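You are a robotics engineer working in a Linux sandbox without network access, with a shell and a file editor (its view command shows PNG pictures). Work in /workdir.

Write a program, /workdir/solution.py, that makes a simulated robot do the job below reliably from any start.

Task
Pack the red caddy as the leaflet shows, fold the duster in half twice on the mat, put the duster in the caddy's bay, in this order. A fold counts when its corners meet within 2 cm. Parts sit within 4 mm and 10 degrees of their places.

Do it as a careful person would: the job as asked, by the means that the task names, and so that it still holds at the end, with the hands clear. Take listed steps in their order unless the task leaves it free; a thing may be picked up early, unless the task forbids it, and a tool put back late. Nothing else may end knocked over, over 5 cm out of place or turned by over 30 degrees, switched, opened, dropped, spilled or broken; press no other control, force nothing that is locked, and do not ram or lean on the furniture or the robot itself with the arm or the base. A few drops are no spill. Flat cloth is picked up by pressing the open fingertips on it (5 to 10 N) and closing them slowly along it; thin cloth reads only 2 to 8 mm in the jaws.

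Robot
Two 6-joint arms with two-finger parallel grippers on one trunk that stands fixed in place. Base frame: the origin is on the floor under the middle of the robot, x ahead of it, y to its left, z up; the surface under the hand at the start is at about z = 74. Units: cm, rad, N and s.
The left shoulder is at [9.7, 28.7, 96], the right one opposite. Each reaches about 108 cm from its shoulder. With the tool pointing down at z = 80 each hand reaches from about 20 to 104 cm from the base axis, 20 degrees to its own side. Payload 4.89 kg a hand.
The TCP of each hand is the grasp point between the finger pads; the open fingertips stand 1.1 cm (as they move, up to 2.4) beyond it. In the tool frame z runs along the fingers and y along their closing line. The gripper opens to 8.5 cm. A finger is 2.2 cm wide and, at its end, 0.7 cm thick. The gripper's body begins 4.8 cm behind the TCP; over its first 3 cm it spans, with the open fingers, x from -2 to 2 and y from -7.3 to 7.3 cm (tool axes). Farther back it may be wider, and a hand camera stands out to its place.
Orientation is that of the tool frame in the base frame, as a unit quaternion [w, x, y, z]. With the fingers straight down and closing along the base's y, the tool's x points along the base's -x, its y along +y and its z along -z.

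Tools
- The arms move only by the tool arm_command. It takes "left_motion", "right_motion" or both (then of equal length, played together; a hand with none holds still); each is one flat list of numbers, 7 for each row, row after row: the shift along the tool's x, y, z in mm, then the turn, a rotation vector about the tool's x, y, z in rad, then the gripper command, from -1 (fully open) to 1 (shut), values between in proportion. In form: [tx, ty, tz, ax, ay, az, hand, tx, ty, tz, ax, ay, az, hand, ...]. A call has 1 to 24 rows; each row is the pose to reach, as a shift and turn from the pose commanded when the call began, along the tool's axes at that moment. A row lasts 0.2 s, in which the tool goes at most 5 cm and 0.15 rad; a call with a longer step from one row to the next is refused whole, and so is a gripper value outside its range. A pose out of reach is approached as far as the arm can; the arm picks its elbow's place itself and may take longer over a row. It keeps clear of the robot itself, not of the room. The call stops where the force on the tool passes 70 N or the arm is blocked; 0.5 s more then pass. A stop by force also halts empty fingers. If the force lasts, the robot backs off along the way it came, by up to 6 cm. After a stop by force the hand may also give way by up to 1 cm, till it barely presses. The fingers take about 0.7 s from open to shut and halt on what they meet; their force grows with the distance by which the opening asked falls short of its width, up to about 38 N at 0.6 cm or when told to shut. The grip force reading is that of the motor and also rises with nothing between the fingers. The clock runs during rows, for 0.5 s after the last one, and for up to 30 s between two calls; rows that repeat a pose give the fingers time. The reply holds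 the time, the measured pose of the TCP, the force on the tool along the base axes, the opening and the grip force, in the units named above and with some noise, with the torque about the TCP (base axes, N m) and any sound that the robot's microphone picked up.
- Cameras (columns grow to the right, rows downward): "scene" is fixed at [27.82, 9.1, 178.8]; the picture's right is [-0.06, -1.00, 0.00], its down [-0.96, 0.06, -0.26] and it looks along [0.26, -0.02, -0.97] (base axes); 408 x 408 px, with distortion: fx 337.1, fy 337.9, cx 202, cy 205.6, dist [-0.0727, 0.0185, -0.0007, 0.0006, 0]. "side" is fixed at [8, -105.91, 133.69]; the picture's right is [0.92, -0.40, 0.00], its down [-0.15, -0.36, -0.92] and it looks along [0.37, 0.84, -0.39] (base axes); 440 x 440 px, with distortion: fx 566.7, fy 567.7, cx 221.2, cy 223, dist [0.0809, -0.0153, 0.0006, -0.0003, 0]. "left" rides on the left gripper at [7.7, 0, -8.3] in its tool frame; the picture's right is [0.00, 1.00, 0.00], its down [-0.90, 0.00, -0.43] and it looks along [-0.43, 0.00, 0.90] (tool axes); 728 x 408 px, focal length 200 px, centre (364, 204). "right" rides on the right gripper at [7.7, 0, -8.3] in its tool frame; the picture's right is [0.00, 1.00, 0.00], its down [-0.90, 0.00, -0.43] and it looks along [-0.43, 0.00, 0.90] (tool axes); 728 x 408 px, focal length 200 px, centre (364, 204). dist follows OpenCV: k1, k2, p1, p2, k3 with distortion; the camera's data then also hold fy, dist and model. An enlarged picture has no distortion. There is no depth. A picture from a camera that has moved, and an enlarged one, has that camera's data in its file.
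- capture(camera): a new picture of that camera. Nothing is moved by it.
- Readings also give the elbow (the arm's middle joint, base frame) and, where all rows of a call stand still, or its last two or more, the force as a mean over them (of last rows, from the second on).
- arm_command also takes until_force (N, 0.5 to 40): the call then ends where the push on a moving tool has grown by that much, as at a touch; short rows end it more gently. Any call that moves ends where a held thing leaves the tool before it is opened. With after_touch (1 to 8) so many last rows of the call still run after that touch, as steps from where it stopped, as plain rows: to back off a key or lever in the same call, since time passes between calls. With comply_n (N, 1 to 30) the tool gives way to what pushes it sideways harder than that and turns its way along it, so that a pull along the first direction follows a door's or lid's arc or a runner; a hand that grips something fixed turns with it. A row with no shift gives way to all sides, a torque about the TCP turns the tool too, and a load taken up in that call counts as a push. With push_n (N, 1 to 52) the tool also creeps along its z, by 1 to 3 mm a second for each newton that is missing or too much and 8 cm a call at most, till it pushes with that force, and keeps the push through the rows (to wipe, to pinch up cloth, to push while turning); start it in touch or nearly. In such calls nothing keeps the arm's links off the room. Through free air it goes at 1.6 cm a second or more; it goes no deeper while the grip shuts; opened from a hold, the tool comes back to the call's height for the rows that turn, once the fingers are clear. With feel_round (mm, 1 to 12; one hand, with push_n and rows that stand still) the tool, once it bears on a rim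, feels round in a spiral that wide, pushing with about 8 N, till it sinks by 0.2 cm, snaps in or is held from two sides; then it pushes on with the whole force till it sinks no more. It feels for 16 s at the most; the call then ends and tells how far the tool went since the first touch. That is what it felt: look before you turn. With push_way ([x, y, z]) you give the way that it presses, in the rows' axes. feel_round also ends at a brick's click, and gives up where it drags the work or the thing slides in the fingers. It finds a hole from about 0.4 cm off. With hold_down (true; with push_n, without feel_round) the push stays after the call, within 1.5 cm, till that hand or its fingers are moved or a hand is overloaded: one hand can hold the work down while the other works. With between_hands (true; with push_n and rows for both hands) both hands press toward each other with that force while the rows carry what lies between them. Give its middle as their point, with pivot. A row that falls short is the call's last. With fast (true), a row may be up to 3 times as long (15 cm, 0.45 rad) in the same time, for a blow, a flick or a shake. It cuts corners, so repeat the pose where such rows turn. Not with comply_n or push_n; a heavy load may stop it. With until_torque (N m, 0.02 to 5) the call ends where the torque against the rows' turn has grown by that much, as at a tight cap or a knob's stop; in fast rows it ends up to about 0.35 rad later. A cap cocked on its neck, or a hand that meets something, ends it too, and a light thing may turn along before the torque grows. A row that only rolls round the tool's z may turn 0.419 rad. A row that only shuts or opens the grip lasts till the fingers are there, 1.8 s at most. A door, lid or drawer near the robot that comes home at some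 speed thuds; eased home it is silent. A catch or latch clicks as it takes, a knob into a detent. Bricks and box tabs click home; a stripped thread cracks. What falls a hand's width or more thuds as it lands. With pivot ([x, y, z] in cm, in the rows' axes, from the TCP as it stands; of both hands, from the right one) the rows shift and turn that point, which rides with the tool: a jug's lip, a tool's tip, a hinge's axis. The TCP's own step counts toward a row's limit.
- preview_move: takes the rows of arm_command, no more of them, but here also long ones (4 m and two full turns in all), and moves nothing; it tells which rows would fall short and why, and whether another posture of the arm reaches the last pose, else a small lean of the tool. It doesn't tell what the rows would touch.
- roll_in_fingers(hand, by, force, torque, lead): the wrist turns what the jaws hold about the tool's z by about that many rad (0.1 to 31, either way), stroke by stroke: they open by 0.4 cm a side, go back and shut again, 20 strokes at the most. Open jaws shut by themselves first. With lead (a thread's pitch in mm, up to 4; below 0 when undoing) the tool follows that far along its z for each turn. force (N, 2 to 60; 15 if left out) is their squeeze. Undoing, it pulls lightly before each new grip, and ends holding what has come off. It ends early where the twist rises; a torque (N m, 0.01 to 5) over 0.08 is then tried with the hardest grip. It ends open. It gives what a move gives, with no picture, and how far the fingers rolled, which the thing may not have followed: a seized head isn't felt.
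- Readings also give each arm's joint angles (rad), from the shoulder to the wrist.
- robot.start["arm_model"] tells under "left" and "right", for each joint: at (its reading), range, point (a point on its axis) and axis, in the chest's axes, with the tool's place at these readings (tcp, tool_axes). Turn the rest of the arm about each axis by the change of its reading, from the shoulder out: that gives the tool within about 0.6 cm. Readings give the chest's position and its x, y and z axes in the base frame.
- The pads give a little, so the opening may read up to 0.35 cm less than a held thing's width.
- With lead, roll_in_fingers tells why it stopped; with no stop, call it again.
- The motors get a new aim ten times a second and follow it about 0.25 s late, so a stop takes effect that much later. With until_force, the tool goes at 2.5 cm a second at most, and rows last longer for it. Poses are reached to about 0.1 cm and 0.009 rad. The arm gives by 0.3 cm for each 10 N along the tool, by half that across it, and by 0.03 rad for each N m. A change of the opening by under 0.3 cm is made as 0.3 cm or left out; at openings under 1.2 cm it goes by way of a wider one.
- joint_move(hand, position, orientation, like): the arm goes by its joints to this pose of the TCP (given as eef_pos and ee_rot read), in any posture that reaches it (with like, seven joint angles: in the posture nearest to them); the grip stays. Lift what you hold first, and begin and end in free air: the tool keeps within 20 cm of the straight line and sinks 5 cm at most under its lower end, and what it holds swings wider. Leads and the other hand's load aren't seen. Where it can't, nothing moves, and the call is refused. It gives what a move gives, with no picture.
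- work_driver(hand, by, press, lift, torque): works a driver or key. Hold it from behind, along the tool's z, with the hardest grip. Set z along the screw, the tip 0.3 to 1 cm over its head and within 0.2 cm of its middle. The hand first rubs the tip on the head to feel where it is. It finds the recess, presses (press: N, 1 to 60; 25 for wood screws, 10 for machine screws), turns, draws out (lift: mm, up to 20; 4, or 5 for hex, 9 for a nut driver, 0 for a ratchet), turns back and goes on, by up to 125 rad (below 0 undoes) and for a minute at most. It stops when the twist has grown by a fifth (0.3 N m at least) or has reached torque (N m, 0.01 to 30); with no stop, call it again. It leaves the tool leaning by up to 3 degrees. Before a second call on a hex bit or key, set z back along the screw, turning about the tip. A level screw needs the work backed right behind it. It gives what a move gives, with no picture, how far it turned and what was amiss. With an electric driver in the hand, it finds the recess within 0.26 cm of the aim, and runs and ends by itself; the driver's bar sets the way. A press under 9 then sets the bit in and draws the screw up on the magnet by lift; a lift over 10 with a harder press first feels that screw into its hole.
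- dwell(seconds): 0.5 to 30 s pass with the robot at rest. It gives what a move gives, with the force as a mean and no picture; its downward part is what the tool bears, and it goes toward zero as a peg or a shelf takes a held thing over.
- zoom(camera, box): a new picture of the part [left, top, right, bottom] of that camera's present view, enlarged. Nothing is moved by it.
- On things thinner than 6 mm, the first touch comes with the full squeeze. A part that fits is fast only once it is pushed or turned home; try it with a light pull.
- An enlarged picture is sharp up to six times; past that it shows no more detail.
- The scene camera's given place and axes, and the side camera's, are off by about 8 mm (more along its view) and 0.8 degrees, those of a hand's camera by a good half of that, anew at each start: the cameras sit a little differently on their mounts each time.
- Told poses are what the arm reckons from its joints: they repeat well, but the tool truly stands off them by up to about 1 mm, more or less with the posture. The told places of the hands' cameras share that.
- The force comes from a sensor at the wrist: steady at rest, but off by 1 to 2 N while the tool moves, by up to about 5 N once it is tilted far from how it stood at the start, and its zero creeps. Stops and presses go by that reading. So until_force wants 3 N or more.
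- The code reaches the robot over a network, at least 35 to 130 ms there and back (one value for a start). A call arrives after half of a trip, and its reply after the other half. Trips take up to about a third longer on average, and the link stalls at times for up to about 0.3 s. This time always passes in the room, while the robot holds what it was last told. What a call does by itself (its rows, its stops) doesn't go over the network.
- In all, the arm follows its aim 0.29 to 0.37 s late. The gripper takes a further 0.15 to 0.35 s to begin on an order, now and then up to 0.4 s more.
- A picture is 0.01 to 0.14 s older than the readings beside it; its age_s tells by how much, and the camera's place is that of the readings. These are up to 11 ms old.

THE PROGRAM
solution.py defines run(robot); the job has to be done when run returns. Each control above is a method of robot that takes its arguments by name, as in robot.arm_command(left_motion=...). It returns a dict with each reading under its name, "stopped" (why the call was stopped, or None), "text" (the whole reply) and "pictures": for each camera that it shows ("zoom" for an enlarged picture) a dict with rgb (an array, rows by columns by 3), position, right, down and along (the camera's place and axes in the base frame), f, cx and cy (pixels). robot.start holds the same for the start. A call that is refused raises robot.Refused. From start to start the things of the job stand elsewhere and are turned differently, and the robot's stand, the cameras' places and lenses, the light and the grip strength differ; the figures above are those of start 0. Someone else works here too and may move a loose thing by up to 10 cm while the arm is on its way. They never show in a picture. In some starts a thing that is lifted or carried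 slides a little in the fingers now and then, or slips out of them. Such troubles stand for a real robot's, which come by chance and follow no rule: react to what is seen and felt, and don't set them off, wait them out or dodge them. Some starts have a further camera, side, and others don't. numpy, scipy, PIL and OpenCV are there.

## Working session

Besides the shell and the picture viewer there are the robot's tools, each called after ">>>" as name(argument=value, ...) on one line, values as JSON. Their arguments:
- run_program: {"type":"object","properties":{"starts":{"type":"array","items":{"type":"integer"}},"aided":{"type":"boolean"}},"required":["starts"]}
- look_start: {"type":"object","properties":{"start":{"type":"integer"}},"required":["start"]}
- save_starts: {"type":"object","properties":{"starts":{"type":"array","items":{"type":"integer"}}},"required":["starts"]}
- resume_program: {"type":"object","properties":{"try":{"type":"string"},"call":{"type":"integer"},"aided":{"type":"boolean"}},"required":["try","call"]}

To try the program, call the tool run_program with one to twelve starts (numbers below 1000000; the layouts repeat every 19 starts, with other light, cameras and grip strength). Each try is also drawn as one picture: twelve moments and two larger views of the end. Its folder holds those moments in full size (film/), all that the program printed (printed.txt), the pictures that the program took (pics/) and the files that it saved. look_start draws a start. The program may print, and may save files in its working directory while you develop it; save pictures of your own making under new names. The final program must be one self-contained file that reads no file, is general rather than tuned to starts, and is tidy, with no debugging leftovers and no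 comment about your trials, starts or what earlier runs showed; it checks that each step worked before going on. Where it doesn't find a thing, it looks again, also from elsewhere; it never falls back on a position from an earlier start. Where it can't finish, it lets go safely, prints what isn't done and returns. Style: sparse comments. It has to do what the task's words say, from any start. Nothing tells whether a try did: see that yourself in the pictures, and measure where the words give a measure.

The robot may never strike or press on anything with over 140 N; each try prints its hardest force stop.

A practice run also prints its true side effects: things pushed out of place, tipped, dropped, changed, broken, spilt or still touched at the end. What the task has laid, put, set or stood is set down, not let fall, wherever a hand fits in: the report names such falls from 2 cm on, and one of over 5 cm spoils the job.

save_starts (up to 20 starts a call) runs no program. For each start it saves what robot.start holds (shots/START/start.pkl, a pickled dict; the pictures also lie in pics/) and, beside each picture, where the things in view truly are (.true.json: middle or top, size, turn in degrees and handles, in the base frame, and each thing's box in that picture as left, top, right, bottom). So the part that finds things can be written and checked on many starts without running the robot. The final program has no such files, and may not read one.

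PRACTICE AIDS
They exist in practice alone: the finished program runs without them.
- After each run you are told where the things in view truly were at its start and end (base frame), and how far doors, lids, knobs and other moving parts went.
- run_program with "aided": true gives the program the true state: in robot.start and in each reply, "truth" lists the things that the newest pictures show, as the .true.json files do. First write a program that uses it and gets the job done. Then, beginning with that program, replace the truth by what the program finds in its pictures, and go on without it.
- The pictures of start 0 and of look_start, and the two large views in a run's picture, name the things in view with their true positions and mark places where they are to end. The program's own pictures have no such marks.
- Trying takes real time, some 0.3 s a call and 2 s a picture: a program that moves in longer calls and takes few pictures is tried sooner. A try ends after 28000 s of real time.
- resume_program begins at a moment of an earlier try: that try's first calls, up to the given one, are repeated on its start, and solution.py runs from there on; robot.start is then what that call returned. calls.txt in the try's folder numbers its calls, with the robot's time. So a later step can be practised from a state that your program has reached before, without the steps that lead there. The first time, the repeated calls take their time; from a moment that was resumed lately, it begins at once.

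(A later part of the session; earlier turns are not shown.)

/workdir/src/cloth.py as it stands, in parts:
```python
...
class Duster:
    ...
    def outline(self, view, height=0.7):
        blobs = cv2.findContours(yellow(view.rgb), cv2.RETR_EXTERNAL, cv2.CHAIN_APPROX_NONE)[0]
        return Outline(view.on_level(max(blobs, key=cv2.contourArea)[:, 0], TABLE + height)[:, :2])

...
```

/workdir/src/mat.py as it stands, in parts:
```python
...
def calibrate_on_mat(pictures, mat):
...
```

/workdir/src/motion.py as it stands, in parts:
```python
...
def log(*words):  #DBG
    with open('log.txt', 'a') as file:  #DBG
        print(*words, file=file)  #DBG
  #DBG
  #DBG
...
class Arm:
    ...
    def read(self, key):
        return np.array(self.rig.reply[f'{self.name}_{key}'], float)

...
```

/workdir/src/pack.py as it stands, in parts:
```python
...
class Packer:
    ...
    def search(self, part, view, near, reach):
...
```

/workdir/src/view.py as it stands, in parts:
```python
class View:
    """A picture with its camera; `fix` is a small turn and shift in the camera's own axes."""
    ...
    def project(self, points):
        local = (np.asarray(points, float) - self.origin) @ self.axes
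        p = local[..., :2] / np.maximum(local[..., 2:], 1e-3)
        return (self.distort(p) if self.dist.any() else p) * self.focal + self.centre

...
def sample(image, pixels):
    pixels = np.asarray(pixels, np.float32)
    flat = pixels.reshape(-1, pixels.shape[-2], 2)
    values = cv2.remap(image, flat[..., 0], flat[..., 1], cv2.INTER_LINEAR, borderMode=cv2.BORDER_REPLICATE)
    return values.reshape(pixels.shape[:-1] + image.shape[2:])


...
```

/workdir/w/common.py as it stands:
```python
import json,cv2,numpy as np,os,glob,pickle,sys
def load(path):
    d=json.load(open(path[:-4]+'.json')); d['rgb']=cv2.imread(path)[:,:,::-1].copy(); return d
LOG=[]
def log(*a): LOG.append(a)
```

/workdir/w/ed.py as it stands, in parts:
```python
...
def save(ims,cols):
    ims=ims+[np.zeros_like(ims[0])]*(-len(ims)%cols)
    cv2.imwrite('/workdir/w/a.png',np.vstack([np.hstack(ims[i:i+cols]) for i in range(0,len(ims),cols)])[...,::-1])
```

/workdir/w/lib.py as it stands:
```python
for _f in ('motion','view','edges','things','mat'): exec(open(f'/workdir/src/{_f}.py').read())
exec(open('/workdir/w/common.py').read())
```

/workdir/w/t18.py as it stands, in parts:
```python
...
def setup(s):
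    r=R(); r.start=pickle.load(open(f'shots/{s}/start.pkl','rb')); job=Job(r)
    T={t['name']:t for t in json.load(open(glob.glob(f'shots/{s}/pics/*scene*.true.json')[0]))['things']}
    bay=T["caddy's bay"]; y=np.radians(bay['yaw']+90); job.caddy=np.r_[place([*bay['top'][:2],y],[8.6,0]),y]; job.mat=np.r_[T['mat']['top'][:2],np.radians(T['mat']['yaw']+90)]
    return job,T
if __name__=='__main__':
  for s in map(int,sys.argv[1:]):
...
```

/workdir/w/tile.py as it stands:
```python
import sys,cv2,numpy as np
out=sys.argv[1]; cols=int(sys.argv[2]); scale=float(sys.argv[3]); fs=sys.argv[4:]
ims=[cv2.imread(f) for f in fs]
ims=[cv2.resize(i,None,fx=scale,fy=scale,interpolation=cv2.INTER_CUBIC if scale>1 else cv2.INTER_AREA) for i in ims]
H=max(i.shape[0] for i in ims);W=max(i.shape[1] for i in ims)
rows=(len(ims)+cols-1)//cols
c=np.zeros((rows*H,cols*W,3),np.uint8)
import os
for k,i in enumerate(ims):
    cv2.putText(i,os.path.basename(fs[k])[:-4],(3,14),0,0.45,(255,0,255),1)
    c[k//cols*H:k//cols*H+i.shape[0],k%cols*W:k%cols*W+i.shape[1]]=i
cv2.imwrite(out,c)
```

```bash
cd /workdir; cat src/explib2.py src/explib3.py src/explib4.py src/explib5.py src/exp13.py
```

```text
from itertools import product
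from scipy.ndimage import gaussian_filter1d, maximum_filter1d
from scipy.stats import theilslopes
def log(*a):
    with open('log.txt','a') as f: print(*a,file=f)
class J(X):
    def __init__(s,robot):
        s.robot=robot; s.rig=Rig(robot); s.L=s.rig.left; s.R=s.rig.right
        s.scene=Camera(s.rig,'scene')
        t=s.truth()['mat']; s.mat=np.r_[t['top'][:2],np.radians(t['yaw']+90)]
    def show(s,tag):
        d=s.duster() or {}
        log(tag,'t',s.rig.reply['clock'],d.get('own_corners'),d.get('lies_open'))
    def rel(s,a):
        if not s.duster(): return ''
        t=a.read('eef_pos')+a.rot[:,2]*2.4; c=s.corners(); d=c-t; k=np.linalg.norm(d,axis=1)<5
        return [(i,(a.rot.T@d[i]).round(1).tolist()) for i in range(4) if k[i]]
    def truth(s): return {t['name']:t for t in s.rig.reply['truth']}
    def nearest(s,p):
        c=s.corners(); d=np.linalg.norm(c[:,:2]-p,axis=1); return int(d.argmin()),round(float(d.min()),1),float(c[d.argmin(),2])
    def quickpack(s):
        a=s.R; c=s.truth()['breakdown caddy']; caddy=np.r_[c['centre'][:2],np.radians(c['yaw']+90)]
        for part in PARTS:
          for _ in range(3):
            t=s.truth()[part.name]; c=np.array(t['centre']); yaw=np.radians(t['yaw']+90)
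            if norm(c[:2]-place(caddy,part.pocket))<4: break
            dy=0 if part.closing==1 else np.pi/2
            zg=74.5+part.grip_height+tip_length(part.width); R=tool_down(yaw+dy); R2=tool_down(caddy[2]+dy)
            g=place(caddy,part.pocket); up=zg+10.5
            a.follow(dict(pos=at(a.pos,max(a.pos[2],88))),dict(pos=at(c,88),rot=R,width=min(8.5,part.width+3)),dict(pos=at(c,zg),step=3),dict(count=1),dict(width=0),
                dict(pos=at(c,up)),dict(pos=at(g,up),rot=R2),dict(pos=at(g,zg+3)),dict(count=1),dict(pos=at(g,zg+1.1),step=1),dict(width=part.width+0.9),dict(pos=at(g,88)))

LAY={0:(47.7,-23.9),1:(46.4,-39.9),2:(41.3,-32.4),3:(61.4,-34.9),5:(51.6,-28.7),6:(61.7,-38.9),7:(52.9,-28.5),8:(51.2,-34.3),10:(57.1,-28.9),11:(50.9,-23.4),13:(67.9,-38.5),14:(57.9,-23.5),15:(67.9,-33.5),16:(52.7,-28.8),17:(61.9,-35.5),18:(62.3,-28.6)}
def layout(x):
    b=np.array(x.truth()["caddy's bay"]['top'][:2]); return min(LAY,key=lambda k:norm(b-LAY[k]))
def flatten(x,d,areas,need=700,**kw):
    v=x.scene.close_up(place(x.mat,block((4,12),(24,34),74,76))); x.scene.fix=calibrate_on_mat([v.picture],x.mat)
    o=d.outline(View(v.picture,x.scene.fix))
    x.show('begin')
    k=int(np.argmin(local(x.mat,o.points)[:,1]+0.0*local(x.mat,o.points)[:,0]))
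    d.lay_by_one(Spot(o.point(k),bearing(o.centre-o.point(k))),o.centre)
    last=None
    for r in range(8):
        o=d.look(); x.show(f'round {r} area {o.area:.0f}'); areas.append(round(o.area))
        if o.area>need: return o
        if r==7: return None
        found={}; c=x.corners()
        for k in o.tips():
            i,dist,z=x.nearest(o.point(k)); ang,inw=o.corner(k,3.0)
            stacked=np.sort(np.linalg.norm(c[:,:2]-o.point(k),axis=1))[1]<2.5
            if dist<1.3: found[i]=(abs(np.degrees(ang)-90)/20+(z-74.6)+2*stacked,Spot(o.point(k),inw,(INSIDE,WIDE) if stacked else None),k)
        log('  exposed',{i:round(float(f[0]),1) for i,f in found.items()})
        pairs=[(found[i][0]+found[j][0]+8*((i-j)%2==0)+2*({i,j}==last),i,j) for i in found for j in found if i<j and norm(found[i][1].point-found[j][1].point)>7]
        if pairs:
            _,i,j=min(pairs); last={i,j}; log('  pair',i,j); areas.append(f'{i}{j}')
            d.lay_by_two([found[i][1],found[j][1]],o.centre,**kw)
        else:
            if found:
                k=min(found.values(),key=lambda f:f[0])[2]; way=max((1,-1),key=lambda w:o.straight(k,w)); k+=way*int(min(o.straight(k,way),12)/o.STEP)
            else: k=min(o.tips(3.0),key=lambda k:o.corner(k)[0])
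            log('  single',o.point(k)); areas.append('s')
            d.lay_by_one(Spot(o.point(k),o.corner(k,2.5)[1]),o.centre)
def spread(x):
    c=x.corners(); D=np.linalg.norm(c[:,None]-c,axis=2); return np.sort(D[np.triu_indices(4,1)]).round(1).tolist()

def fold1(x,d,o,sign=1):
    L,R=x.L,x.R; q=o.sides(x.mat[2]); c=x.corners()
    pts=[(q[0]+q[1])/2,(q[2]+q[3])/2]; mid=(pts[0]+pts[1])/2; u=unit(pts[0]-pts[1])
    swing=wrap(x.mat[2]+np.pi/4-bearing(u))
    d.touch({a:d.aim(a,o.leaves(mid,u*a.side),bearing(-u*a.side),False,0.2,swing=swing) for a in (L,R)})
    d.gather({L:0,R:0},count=6)
    way=sign*heading(x.mat[2]-np.pi/4)[:2]
    upper=[i for i in range(4) if (c[i,:2]-mid)@heading(bearing(way)-swing)[:2]<0]
    d.lay_doubled([L,R],x.mat[:2],way,74.5,swing,drop=11.5)
    c=x.corners(); pairs=[(i,min((j for j in range(4) if j not in upper),key=lambda j:norm(c[i]-c[j]))) for i in upper]
    return way,pairs
def nudge(x,a,p,shift,rot,press=0.12):
    a.follow(dict(pos=at(a.pos,max(a.pos[2],82))),dict(pos=at(p,82),rot=rot,width=0),dict(pos=at(p,78.8),step=2.5))
    a.move(at(p,76.4),step=0.3,until_force=3)
    z=a.pos[2]-press
    a.follow(dict(pos=at(p,z)),dict(pos=at(p+shift,z),step=0.5),dict(count=2)); x.show(f'   slid F {a.read("contact_force")}')
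    a.follow(dict(pos=at(p+shift,82),step=1.5))
def away(x,a,d):
    a.follow(dict(pos=at(a.pos,max(a.pos[2],88))),dict(pos=place(x.mat,[-8,a.side*38,99])))

def fold2(x,d,o,w,draw=1.3,back=True,cams=None,lean=0.35,sway=-1,shift=0.0,inset=0.3,width=5.6):
    L,R=x.L,x.R
    q=o.sides(bearing(w)); mid=q.mean(0); w=unit(q[0]+q[3]-q[1]-q[2]); side=unit(q[0]+q[1]-q[2]-q[3])
    H,C=(R,L) if w@heading(x.mat[2]+np.pi/2)[:2]>0 else (L,R)
    swing=0.0; way=side*np.sign(side@heading(x.mat[2]-np.pi/2)[:2])
    mid=mid+shift*heading(bearing(way)-swing)[:2]
    hem,crease=o.leaves(mid,-w),o.leaves(mid,w); print('width',round(norm(hem-crease),2),'len',round(norm(q[0]+q[1]-q[2]-q[3])/2,2))
    d.touch({C:d.aim(C,crease,bearing(-w),False,0.3,lean,swing,width),H:d.aim(H,hem,bearing(w),False,-1.0,0.0,swing,width)})
    x.show(f'touched {x.rig.clearance((L.pos,L.rot),(R.pos,R.rot)):.1f}')
    p0=H.pos-0.1*UP
    H.follow(dict(pos=p0),dict(pos=p0+at(1.7*w,0),step=0.5)); x.show(f'pushed {H.read("contact_force")}')
    aim=d.aim(H,hem,bearing(w),False,0.7,lean,swing,width)
    H.move(aim['pos']+0.08*UP,aim['rot'],count=4); x.show(f'rocked {H.read("contact_force")}')
    H.pos=H.pos+0*UP
    d.gather({H:0,C:0},press=0.25,count=6); x.show(f'gathered {H.opening} {C.opening}')
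    cams[H].whole()
    d.lay_doubled([L,R],x.mat[:2],way,74.5,swing)
    return way

def transfer(x,d,o,way,high=4.2):
    R=x.R
    q=o.sides(bearing(way)); mid=q.mean(0); w=unit(q[0]+q[3]-q[1]-q[2]); crease=o.leaves(mid,w)
    t=x.truth()["caddy's bay"]; yaw=np.radians(t['yaw']); bay=np.array(t['top'][:2]); swing=wrap(yaw-bearing(w)); e=heading(yaw)[:2]
    d.touch({R:d.aim(R,crease,bearing(-w),True,2.3,0.06,swing,6.0)}); d.gather({R:at(-w*2.6,0)},count=7); x.show(f'carry {R.opening}')
    p0,r0=d.tip(R)[:2],R.rot; p3=bay-6*e; p1,p2=p0+6*w,p3-8*e
    def leg(xy,h,a,tilt=0): return dict(**R.leaning(at(xy,74.5+h),turn(np.cross(UP,at(e,0))*tilt)@turn(UP*a)@r0),step=1.5)
    legs=[leg(p0+w,1.5,0)]
    for s in np.linspace(0,1,9)[1:]:
        p=(1-s)**3*p0+3*s*(1-s)**2*p1+3*s*s*(1-s)*p2+s**3*p3
        legs.append(leg(p,min(high,1.5+s*5),swing*s))
    R.follow(*legs); x.show('at rim'); x.side.close_up(block(bay,(16,16),74,80))
    R.follow(leg(bay,high,swing),leg(bay+4*e,high-1,swing)); x.show('over'); x.side.close_up(block(bay,(16,16),74,80))
    R.follow(leg(bay+7*e,1.5,swing),leg(bay+5*e,0.6,swing)); x.show('down'); x.side.close_up(block(bay,(16,16),74,80))
    R.follow(dict(width=3.0),dict(pos=R.pos+5*UP,step=1.5))
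    R.follow(dict(pos=at(R.pos,92)),dict(pos=place(x.mat,[-14,-55,99]),rot=tool_down(0))); x.show('bay')
    x.scene.close_up(block(t['top'],(14,14),74,76))


def run(robot):
    x=J(robot); d=Duster(x); L,R=x.L,x.R; L.width=R.width=0
    cams={a:Camera(x.rig,a.name,a) for a in (L,R)}
    x.side=Camera(x.rig,'side')
    v=x.scene.close_up(place(x.mat,block((0,0),(22,22),74,76))); x.scene.fix=calibrate_on_mat([v.picture],x.mat)
    def show(t): print(t,x.corners().tolist(),spread(x),L.opening,R.opening)
    x.show=show
    def pic(): cams[R].close_up(block(d.tip(R),(2.5,2.5),d.tip(R)[2]-1,d.tip(R)[2]+3))
    w=unit((d.tip(L)-d.tip(R))[:2])
    R.follow(dict(pos=R.pos+0.35*UP),dict(width=2.2),dict(count=2)); show('open'); pic()
    R.follow(dict(pos=R.pos-at(1.0*w,0),step=0.4),dict(count=1)); show('back'); pic()
    R.follow(dict(width=0)); show('shut'); pic()
    way=np.array([-w[1],w[0]]); way*=np.sign(way@heading(x.mat[2]-np.pi/2)[:2])
    d.lay_doubled([L,R],x.mat[:2],way,74.5,0)
    o=d.look(); show(f'fold2 {o.area:.0f}')
    transfer(x,d,o,way)
```

```bash
cd /workdir; cat w/flat.py | head -50; ls runs | grep -E "^01[1456]" | tr '\n' ' '; head -40 runs/015_start0/log.txt | cut -c1-170; ls runs/015_start0/pics | tr '\n' ' '
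```

```text
exec(open('/workdir/w/lib.py').read())
import re,glob,sys
ims=[]
for d in sorted(glob.glob('runs/01[45]_start*')):
    try: L=open(d+'/log.txt').read().splitlines()
    except: continue
    fs=sorted(glob.glob(d+'/pics/*zoom.png'))
    R=[l for l in L if l.startswith('round')]
    fs=[f for f in fs if cv2.imread(f).shape[:2]==(408,408)][1:]
    for l,f in zip(R,fs):
        m=re.search(r'(\[\[[-\d., \[\]]*\]\]) ([\d.]+)$',l)
        if m and float(m.group(2))>0.89:
            c=np.array(eval(m.group(1))); v=View(load(f)); cen=c.mean(0)
            g=np.stack(np.meshgrid(np.linspace(17,-17,380),np.linspace(17,-17,380)),-1)[...,::-1]+cen[:2]
            P=np.concatenate([g,np.full(g.shape[:2]+(1,),74.7)],-1)
            im=sample(v.rgb,v.project(P))[...,::-1].copy()
            for i,q in enumerate(c):
                p=(17-(q[1::-1]-cen[1::-1]))*380/34; cv2.putText(im,f'{i}:{q[2]-74.6:.1f}',tuple(np.clip(p.astype(int)+[-20,0],12,330)),0,0.45,(255,0,0),1)
            cv2.putText(im,d[5:],(130,12),0,0.45,(255,0,255),1); ims.append(im)
while len(ims)%4: ims.append(ims[0]*0)
cv2.imwrite('w/a.png',np.vstack([np.hstack(ims[i:i+4]) for i in range(0,len(ims),4)]))
011_start1 011_start2 011_start3 011_start6 011_start7 011_start8 014_start0 014_start1 014_start10 014_start2 014_start3 014_start6 014_start7 014_start8 015_start0 015_start10 015_start11 015_start12 015_start14 015_start2 015_start3 015_start6 015_start7 015_start8 016_start0 016_start1 016_start10 016_start11 016_start14 016_start18 016_start2 016_start3 016_start5 016_start6 016_start7 016_start8 begin t 79.7 [[62.3, 42.9, 74.5], [66.5, 39.5, 74.1], [67.9, 34.3, 75.4], [75.4, 49.8, 74.1]] 0.27
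   pinch left way 0.0 5.5 2.2 zt 0.45 F 6 w 0.33 [(2, [4.0, -2.4, -1.1])] t 87.6
round 0 area 278 t 102.5 [[58.1, 21.3, 74.6], [55.3, 6.9, 74.7], [41.4, -7.7, 74.7], [55.5, 12.3, 75.7]] 0.38
  exposed {0: np.float64(0.1), 2: np.float64(2.1)}
  pair 0 2
   pinch left way 0.0 3.2 1.1 zt 0.24 F 7 w 0.0 [(0, [0.2, 1.4, 2.3])] t 110.6
   pinch left way 1.6 3.4 1.1 zt 0.22 F 9 w 0.18 [(0, [1.9, 0.0, 0.1])] t 118.9
   pinch right way 0.0 3.2 1.1 zt 0.18 F 6 w 0.15 [(2, [0.7, -0.0, -0.8])] t 128.8
   hang t 133.2 [[72.0, 24.7, 103.4], [70.5, 7.3, 84.9], [73.1, -8.4, 104.2], [74.0, 15.6, 100.7]] 0.21
   taut 37.0 [[-0.4, -0.5, -0.7], [0.3, 1.1, -0.8]] [0.18, 0.15] t 135.5 [[72.0, 27.6, 103.4], [71.9, 7.0, 87.0], [73.1, -11.2, 104.3], [77.1, 7.5, 87.2]] 0.17
   shaken t 139.7 [[72.0, 25.1, 105.4], [78.0, 7.2, 86.9], [73.1, -8.8, 106.3], [81.0, 8.4, 87.4]] 0.25
round 1 area 347 t 150.9 [[45.9, 25.3, 75.3], [67.0, 8.3, 74.6], [48.8, -10.6, 76.2], [66.6, 8.7, 75.4]] 0.47
  exposed {3: np.float64(3.2), 0: np.float64(3.1), 2: np.float64(3.5)}
  pair 0 3
   pinch left way 0.0 3.2 1.1 zt 0.32 F 14 w 0.18 [(0, [0.1, -0.0, -0.8])] t 163.4
   pinch right way 0.0 5.0 4.2 zt 0.23 F 5 w 0.41 [(1, [-0.5, -1.0, 1.9]), (3, [-1.9, -0.9, 0.7])] t 172.3
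   hang t 176.6 [[38.6, 19.1, 104.2], [39.4, -4.1, 101.5], [35.7, -11.6, 85.2], [40.2, -2.8, 102.8]] 0.2
   taut 23.7 [[-0.5, -1.0, -0.2], [0.0, 1.2, -0.2]] [0.18, 0.41] t 177.8 [[38.5, 19.3, 104.2], [39.5, -3.0, 101.3], [34.9, -10.8, 84.2], [40.0, -2.9, 102.8]] 0.19
   shaken t 182.0 [[38.6, 18.9, 106.3], [39.6, -2.6, 103.3], [30.4, -9.9, 87.2], [40.2, -2.6, 104.8]] 0.21
round 2 area 354 t 191.3 [[69.0, 20.8, 75.1], [70.0, -2.8, 74.6], [50.2, -11.8, 76.6], [71.4, -3.4, 74.6]] 0.48
  exposed {0: np.float64(2.2), 2: np.float64(4.0)}
  pair 0 2
   pinch left way 0.0 3.2 1.1 zt 0.32 F 6 w 0.0 [(0, [0.3, 1.4, 2.3])] t 201.5
   pinch left way 1.6 3.4 1.1 zt 0.09 F 6 w 0.3 [(0, [1.2, 0.0, -1.2])] t 210.7
   pinch right way 0.0 3.2 1.1 zt 0.27 F 6 w 0.22 [(2, [0.6, -0.0, -1.6])] t 220.7
   hang t 225.0 [[72.2, 26.3, 104.6], [71.6, 7.8, 86.6], [73.2, -10.4, 105.0], [72.8, 8.7, 87.5]] 0.16
   taut 37.0 [[-0.5, -1.3, -0.7], [0.5, 1.5, -0.9]] [0.3, 0.22] t 226.3 [[72.3, 27.0, 104.6], [71.3, 7.8, 87.5], [73.2, -11.2, 104.9], [72.5, 8.5, 88.6]] 0.13
   shaken t 230.5 [[72.2, 24.6, 106.7], [69.7, 8.2, 87.6], [73.3, -8.7, 107.0], [71.3, 9.1, 88.1]] 0.18
round 3 area 299 t 242.6 [[46.4, 25.3, 75.2], [64.5, 6.1, 74.6], [44.1, -10.4, 76.6], [63.9, 7.0, 75.4]] 0.42
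  exposed {1: np.float64(2.6), 0: np.float64(4.7), 2: np.float64(3.6)}
  pair 1 2
   pinch left way 0.0 5.0 4.2 zt 0.31 F 8 w 0.22 [(1, [-0.2, 4.1, 2.4]), (3, [0.6, 1.1, 1.3])] t 251.4
   pinch right way 0.0 3.2 1.1 zt 0.26 F 5 w 0.11 [(2, [-1.2, 0.0, -0.9])] t 259.1
   pinch right way 1.6 3.4 1.1 zt 0.18 F 6 w 0.15 [(2, [1.7, -1.1, 0.2])] t 267.0
   hang t 271.3 [[33.6, 24.1, 82.3], [38.2, -1.3, 81.7], [40.2, -4.8, 103.3], [39.1, 20.1, 102.3]] 0.17
   taut 23.4 [[-0.2, -1.8, -0.3], [-0.1, 1.9, -1.0]] [0.22, 0.15] t 272.5 [[33.8, 24.6, 82.4], [34.4, -1.0, 82.0], [40.1, -5.0, 103.4], [38.9, 20.4, 102.2]] 0.19
   shaken t 276.7 [[33.4, 24.0, 84.3], [41.3, -1.2, 83.9], [40.0, -4.7, 105.2], [38.9, 20.0, 104.2]] 0.17
round 4 area 713 t 287.3 [[46.8, 25.6, 74.9], [45.5, -1.3, 75.5], [70.2, -4.5, 74.6], [69.3, 20.4, 74.6]] 0.93
   pinch left way 1.6 5.5 1.3 zt 0.25 F 7 w 0.22 [] t 295.5
   pinch right way 1.6 5.5 1.3 zt 0.19 F 6 w 0.3 [] t 304.1
000_left.json 000_left.png 000_right.json 000_right.png 000_scene.json 000_scene.png 000_side.json 000_side.png 027_zoom.json 027_zoom.png 039_zoom.json 039_zoom.png 064_zoom.json 064_zoom.png 084_zoom.json 084_zoom.png 108_zoom.json 108_zoom.png 131_zoom.json 131_zoom.png 146_zoom.json 146_zoom.png 156_zoom.json 156_zoom.png 168_zoom.json 168_zoom.png 
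```

```bash
cd /workdir; cat > w/rounds.py <<'E'
exec(open('/workdir/w/lib.py').read()); exec(open('/workdir/src/cloth.py').read())
import re
def rounds(pat):
    out=[]
    for d in sorted(glob.glob(pat)):
        try: L=open(d+'/log.txt').read().splitlines()
        except: continue
        s=int(d.split('start')[1])%19
        T={t['name']:t for t in json.load(open(glob.glob(f'shots/{s}/pics/*scene*.true.json')[0]))['things']}
        mat=np.r_[T['mat']['top'][:2],np.radians(T['mat']['yaw']+90)]
        fs=[f for f in sorted(glob.glob(d+'/pics/*zoom.png')) if cv2.imread(f).shape[:2]==(408,408)]
        if not fs: continue
        fix=calibrate_on_mat([load(fs[0])],mat)
        if fix is None: continue
        for l,f in zip([l for l in L if l.startswith('round')],fs[1:]):
            m=re.search(r'(\[\[[-\d., \[\]]*\]\]) ([\d.]+)$',l)
            if m:
                v=View(load(f),fix); out.append(dict(run=d[5:],r=int(l.split()[1]),c=np.array(eval(m.group(1))),open=float(m.group(2)),v=v,o=Duster.outline(None,v),mat=mat,file=f))
    return out
def pic(r,n=260,half=21):
    cen=r['o'].centre; g=np.stack(np.meshgrid(np.linspace(half,-half,n),np.linspace(half,-half,n)),-1)[...,::-1]+cen
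    im=sample(r['v'].rgb,r['v'].project(np.concatenate([g,np.full(g.shape[:2]+(1,),74.7)],-1)))[...,::-1].copy()
    px=lambda q:tuple(((half-(np.array(q[1::-1])-cen[::-1]))*n/2/half).astype(int).tolist())
    for i,q in enumerate(r['c']): cv2.circle(im,px(q),3,(255,0,0) if i%2 else (0,0,255),-1)
    cv2.putText(im,r['run'][1:].replace('_start',':')+f" r{r['r']} {r['o'].area:.0f}",(2,12),0,0.4,(255,255,255),1); return im,px
def sheet(ims,cols):
    ims=ims+[ims[0]*0]*(-len(ims)%cols); cv2.imwrite('/workdir/w/a.png',np.vstack([np.hstack(ims[i:i+cols]) for i in range(0,len(ims),cols)]))
if __name__=='__main__':
    R=rounds('runs/016_start*'); print(len(R)); sheet([pic(r,210)[0] for r in R[:42]],7)
E
python w/rounds.py
```

```text
59
```

View /workdir/w/a.png

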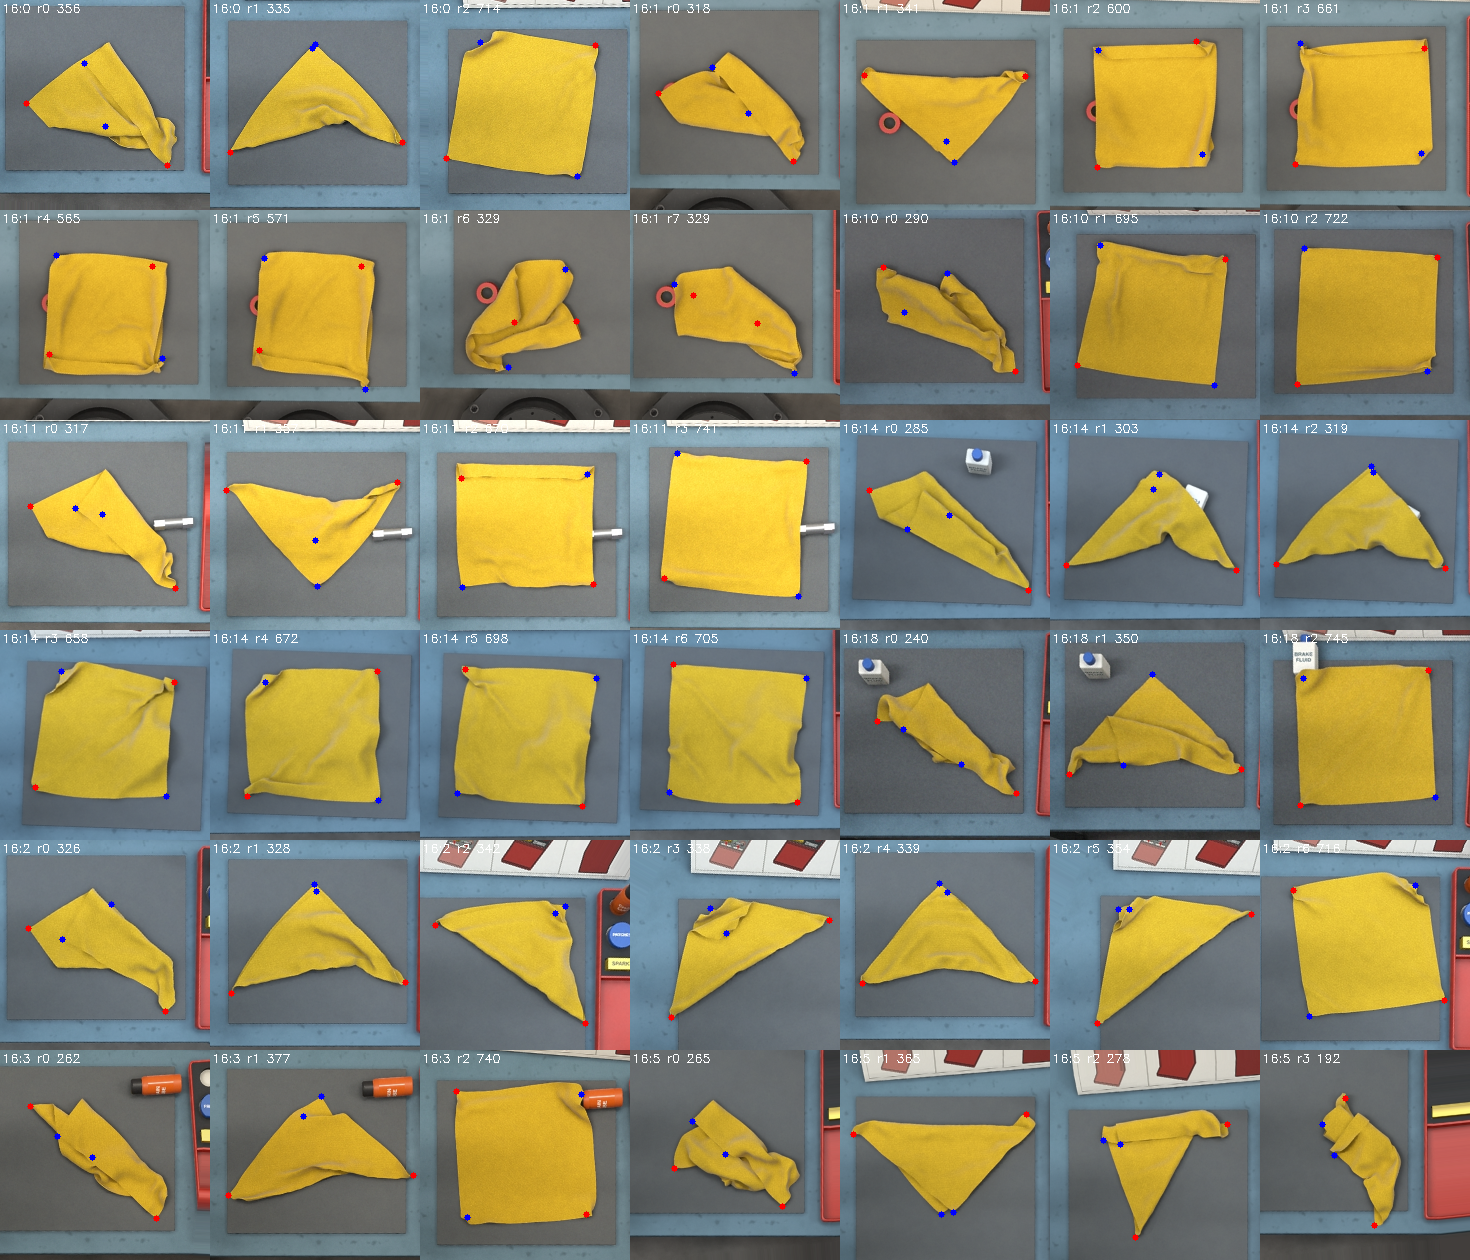

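```bash
cd /workdir; for r in 017 018 019 020 021 022 023 024 025 026; do for d in runs/${r}_*; do echo "$d: $(ls $d/pics | grep png | grep -v ^000 | tr '\n' ' ')"; done; done | cut -c1-260; cat runs/021_start7/printed.txt | cut -c1-200 | tail -12;  cat runs/025_start7/printed.txt | cut -c1-200 | tail -9
```

```text
runs/017_start7: 084_zoom.png 085_scene.png 086_left.png 087_right.png 088_zoom.png 090_right.png 097_zoom.png 103_left.png 104_right.png 106_right.png 107_left.png 109_right.png 110_left.png 114_zoom.png 116_right.png 
runs/018_start7: 085_zoom.png 086_scene.png 087_left.png 088_right.png 089_zoom.png 100_zoom.png 115_zoom.png 119_right.png 122_right.png 124_right.png 126_right.png 128_right.png 130_zoom.png 134_right.png 141_zoom.png 
runs/019_start7: 116_zoom.png 117_scene.png 118_left.png 119_right.png 120_zoom.png 127_zoom.png 129_zoom.png 141_zoom.png 151_zoom.png 
runs/020_start7: 101_zoom.png 102_scene.png 103_left.png 104_right.png 105_zoom.png 108_zoom.png 110_right.png 121_zoom.png 131_zoom.png 
runs/021_start7: 102_zoom.png 103_scene.png 104_left.png 105_right.png 106_zoom.png 110_zoom.png 112_zoom.png 115_zoom.png 117_right.png 123_zoom.png 134_zoom.png 
runs/022_start7: 102_zoom.png 103_scene.png 104_left.png 105_right.png 106_zoom.png 107_side.png 115_right.png 121_zoom.png 129_zoom.png 132_zoom.png 134_zoom.png 137_zoom.png 
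runs/023_start7: 116_scene.png 117_left.png 118_right.png 120_zoom.png 122_zoom.png 124_zoom.png 126_zoom.png 128_zoom.png 130_zoom.png 
runs/024_start7: 117_scene.png 118_left.png 119_right.png 123_zoom.png 125_zoom.png 127_zoom.png 131_zoom.png 132_zoom.png 133_side.png 134_zoom.png 
runs/025_start7: 117_scene.png 118_left.png 119_right.png 120_side.png 121_zoom.png 123_zoom.png 125_zoom.png 127_zoom.png 133_zoom.png 140_zoom.png 142_zoom.png 145_zoom.png 148_zoom.png 
runs/026_start0: 002_scene.png 
runs/026_start1: 002_scene.png 
runs/026_start10: 002_scene.png 
runs/026_start11: 002_scene.png 
runs/026_start14: 002_scene.png 
runs/026_start18: 002_scene.png 
runs/026_start2: 002_scene.png 
runs/026_start3: 002_scene.png 
runs/026_start5: 002_scene.png 
runs/026_start6: 002_scene.png 
runs/026_start7: 002_scene.png 
runs/026_start8: 002_scene.png 
width 13.3 len 28.22
touched 7.0 [[74.4, 8.2, 74.6], [73.8, 7.3, 74.9], [54.9, -11.9, 74.9], [54.8, -11.3, 74.7]] [0.6, 1.1, 26.6, 26.9, 27.6, 28.0]
pushed [ 1.5 -0.7  2.4] [[74.4, 8.2, 74.6], [73.4, 7.3, 74.9], [55.1, -11.8, 74.8], [54.8, -11.3, 74.6]] [0.6, 1.4, 26.3, 26.5, 27.6, 27.8]
rocked [0.7 0.4 1.6] [[74.4, 8.2, 74.6], [73.4, 7.2, 74.9], [55.1, -11.8, 74.8], [54.8, -11.3, 74.6]] [0.6, 1.4, 26.2, 26.4, 27.6, 27.8]
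gathered 0.73 0.31 [[72.7, 5.9, 74.6], [71.2, 5.4, 74.8], [56.4, -9.8, 75.2], [56.9, -9.8, 75.0]] [0.5, 1.6, 20.9, 21.2, 22.3, 22.6]
   lifted [[73.2, -3.9, 79.2], [72.8, -2.4, 80.6], [69.7, -3.1, 79.8], [69.6, -2.9, 79.0]] [0.8, 2.1, 3.3, 3.6, 3.6, 3.7]
   laid [0.29, 0.39] [[67.3, -4.1, 74.8], [66.2, -2.8, 75.1], [66.6, -2.4, 74.6], [67.5, -2.3, 74.7]] [0.8, 0.9, 1.4, 1.7, 1.8, 1.8]
fold2 187 [[67.4, -4.1, 74.8], [66.2, -2.9, 75.1], [66.7, -2.4, 74.6], [67.5, -2.4, 74.7]] [0.8, 0.9, 1.4, 1.7, 1.7, 1.8]
carry 0.39 [[67.6, -4.2, 74.8], [66.1, -3.0, 75.1], [66.7, -2.4, 74.6], [67.7, -2.4, 74.6]] [1.0, 1.0, 1.8, 1.8, 1.9, 2.0]
   lifted [[61.2, -34.4, 77.8], [61.0, -33.0, 79.6], [58.0, -32.1, 78.7], [59.8, -33.0, 77.2]] [2.1, 2.3, 2.5, 2.7, 3.3, 4.0]
   laid [0.36] [[59.8, -34.3, 74.6], [58.3, -33.6, 75.6], [55.3, -31.8, 74.5], [57.7, -32.6, 74.5]] [1.6, 1.9, 2.5, 2.7, 3.7, 5.1]
bay [[60.0, -34.4, 74.6], [58.5, -33.6, 75.6], [55.3, -31.8, 74.6], [57.7, -32.6, 74.5]] [1.7, 2.0, 2.5, 2.9, 3.8, 5.4]
shut [[73.4, 5.2, 74.6], [71.9, 5.0, 74.8], [57.0, -9.9, 74.9], [57.2, -10.0, 74.7]] [0.3, 1.5, 21.0, 21.1, 22.2, 22.3] 0.23 0.47
   lifted [[74.9, 7.8, 79.4], [73.7, 8.3, 80.9], [70.2, 4.6, 80.4], [69.9, 4.5, 79.2]] [1.2, 2.0, 5.1, 5.6, 5.8, 6.0] 0.23 0.44
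   laid [0.23, 0.44] [[70.2, 2.3, 74.6], [68.6, 2.0, 75.0], [68.2, 2.8, 74.6], [69.1, 3.9, 74.6]] [1.0, 1.4, 1.7, 1.9, 2.0, 2.1] 0.23 0.44
fold2 193 [[70.3, 2.3, 74.6], [68.6, 1.9, 75.0], [68.2, 2.8, 74.6], [69.1, 3.9, 74.6]] [1.1, 1.4, 1.8, 2.0, 2.1, 2.2] 2.44 2.44
carry 0.44 [[70.3, 2.5, 74.6], [68.4, 1.9, 75.1], [68.2, 2.8, 74.6], [69.1, 4.0, 74.6]] [1.0, 1.5, 1.9, 2.1, 2.1, 2.3] 2.44 0.44
at rim [[59.6, -13.9, 74.6], [58.7, -15.7, 75.6], [58.2, -14.8, 74.6], [57.8, -13.5, 74.6]] [1.4, 1.4, 1.7, 1.8, 2.2, 2.6] 2.44 0.39
over [[59.6, -23.5, 74.7], [58.6, -25.6, 75.0], [58.4, -24.6, 74.5], [57.8, -23.3, 74.6]] [1.1, 1.4, 1.6, 1.8, 2.3, 2.5] 2.44 0.39
down [[59.7, -24.4, 74.5], [58.8, -26.4, 74.9], [58.4, -26.6, 74.5], [57.7, -24.7, 74.5]] [0.6, 2.0, 2.0, 2.1, 2.2, 2.6] 2.44 0.39
bay [[59.7, -24.3, 74.5], [58.8, -26.3, 74.9], [58.4, -26.6, 74.5], [57.6, -24.7, 74.5]] [0.6, 2.0, 2.1, 2.1, 2.2, 2.6] 2.44 2.99
```

```bash
cd /workdir; python w/tile.py w/a.png 3 0.66 runs/017_start7/pics/{103_left,106_right,116_right}.png runs/018_start7/pics/{119_right,124_right,134_right}.png runs/025_start7/pics/{133,148}_zoom.png runs/021_start7/pics/123_zoom.png
```

```text
(no output)
```

View /workdir/w/a.png

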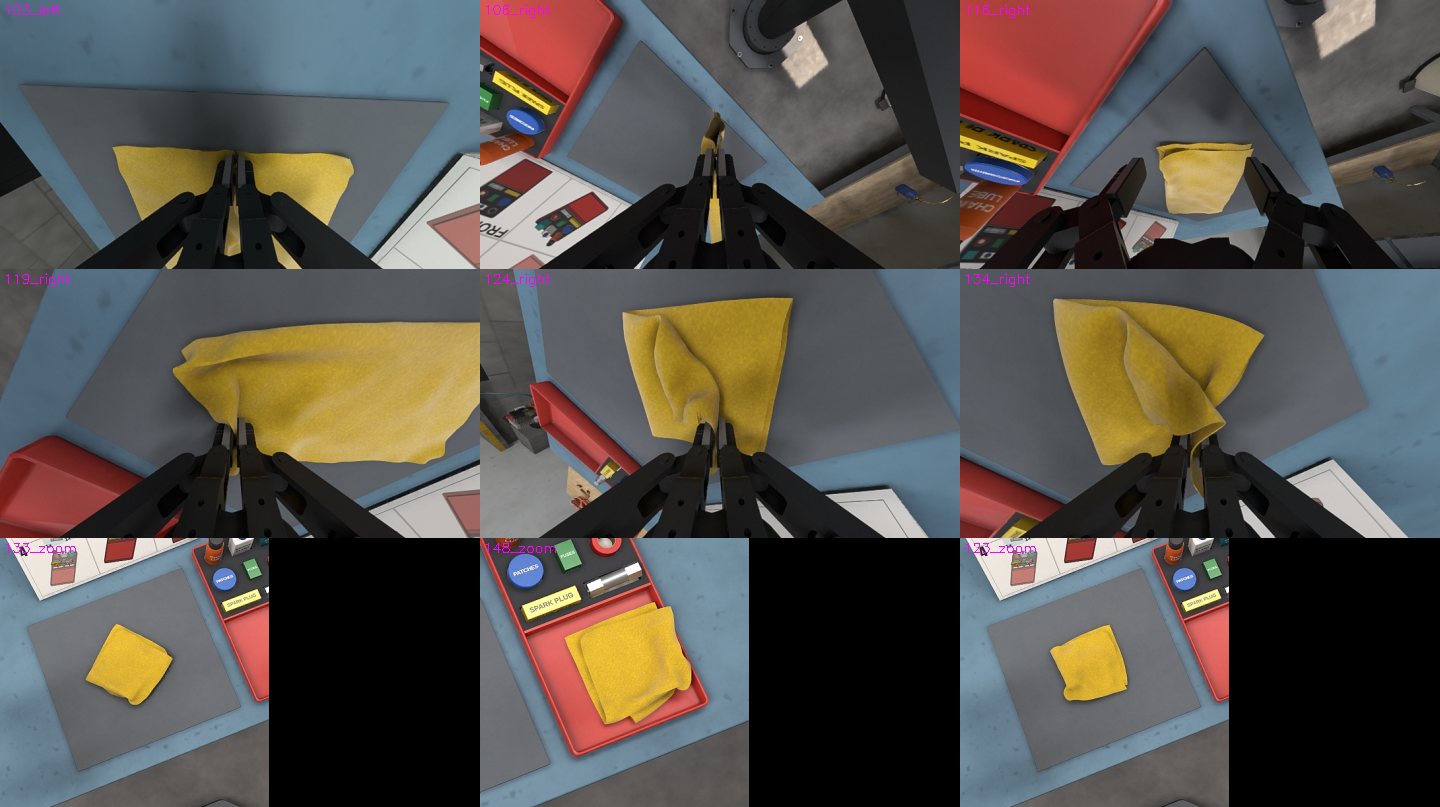

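```bash
cd /workdir; cat src/exp7.py | head -30; for d in runs/016_start*; do echo "$d $(tail -n 3 $d/printed.txt | cut -c1-230 | tr '\n' ' ')"; done
```

```text
def run(robot):
    x=J(robot); d=Duster(x)
    x.quickpack(); d.park()
    v=x.scene.close_up(place(x.mat,block((4,12),(24,34),74,76))); x.scene.fix=calibrate_on_mat([v.picture],x.mat)
    o=d.outline(View(v.picture,x.scene.fix))
    x.show('begin')
    # a point on the heap's side toward the mat
    k=int(np.argmin(local(x.mat,o.points)[:,1]+0.0*local(x.mat,o.points)[:,0]))
    d.lay_by_one(Spot(o.point(k),bearing(o.centre-o.point(k))),o.centre)
    last=None; areas=[]
    for r in range(5):
        o=d.look(); x.show(f'round {r} area {o.area:.0f}'); areas.append(round(o.area))
        if o.area>665 or r==4: break
        found={}
        for k in o.tips():
            i,dist,z=x.nearest(o.point(k)); ang,inw=o.corner(k,3.0)
            if dist<0.9: found[i]=(abs(np.degrees(ang)-90)/20+(z-74.6),Spot(o.point(k),inw),k)
        log('  exposed',{i:round(f[0],1) for i,f in found.items()})
        pairs=[(found[i][0]+found[j][0]+5*((i-j)%2==0)+2*({i,j}==last),i,j) for i in found for j in found if i<j and norm(found[i][1].point-found[j][1].point)>7]
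        if pairs:
            _,i,j=min(pairs); last={i,j}; log('  pair',i,j); areas.append(f'{i}{j}')
            d.lay_by_two([found[i][1],found[j][1]],o.centre)
        else:
            if found:
                k=min(found.values(),key=lambda f:f[0])[2]; way=max((1,-1),key=lambda w:o.straight(k,w)); k+=way*int(min(o.straight(k,way),12)/o.STEP)
            else: k=min(o.tips(3.0),key=lambda k:o.corner(k)[0])
            log('  single',o.point(k)); areas.append('s')
            d.lay_by_one(Spot(o.point(k),o.corner(k,2.5)[1]),o.centre)
    print(areas)
runs/016_start0 pat [1.7, 1.9, 2.3, 3.0, 3.0, 3.9] carry 0.85 bay [1.4, 2.5, 2.6, 2.9, 3.4, 4.1] 
runs/016_start1 [318, '02', 341, '12', 600, '01', 661, '12', 565, 's', 571, 's', 329, 's', 329] lay 1 X 
runs/016_start10 pat [0.7, 2.4, 4.2, 4.7, 5.1, 5.3] carry 3.41 bay [0.7, 2.4, 4.2, 4.7, 5.1, 5.3] 
runs/016_start11 pat [2.0, 3.0, 4.8, 6.5, 7.4, 9.3] carry 1.04 bay [3.8, 6.0, 8.2, 8.5, 9.8, 11.5] 
runs/016_start14 pat [1.0, 4.0, 7.6, 8.3, 10.7, 11.5] carry 0.41 bay [2.4, 3.6, 4.9, 5.6, 5.6, 7.2] 
runs/016_start18 pat [0.6, 1.0, 2.6, 3.1, 3.5, 4.1] carry 0.95 bay [0.4, 1.5, 2.5, 2.8, 3.7, 4.1] 
runs/016_start2 pat [2.1, 3.5, 9.8, 9.8, 10.1, 10.8] carry 0.35 bay [3.6, 4.7, 8.8, 8.9, 8.9, 10.5] 
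runs/016_start3 pat [1.2, 3.5, 3.9, 4.9, 5.2, 6.4] carry 0.4 bay [2.7, 2.9, 4.5, 4.7, 7.0, 7.3] 
runs/016_start5 [265, '02', 365, '23', 278, 's', 192, '01', 594, 's', 267, '02', 405, '23', 674] lay 1 Y 
runs/016_start6 pat [2.0, 4.6, 6.5, 7.4, 9.8, 11.2] carry 0.4 bay [0.9, 3.8, 7.9, 8.1, 8.1, 8.1] 
runs/016_start7 pat [1.2, 1.8, 2.1, 3.0, 3.8, 4.2] carry 0.65 bay [0.9, 1.2, 2.5, 2.8, 3.3, 3.6] 
runs/016_start8 [240, '23', 668, '01', 281, '01', 549, '03', 643, '12', 689, '03', 681, '12', 699] lay 1 V 
```

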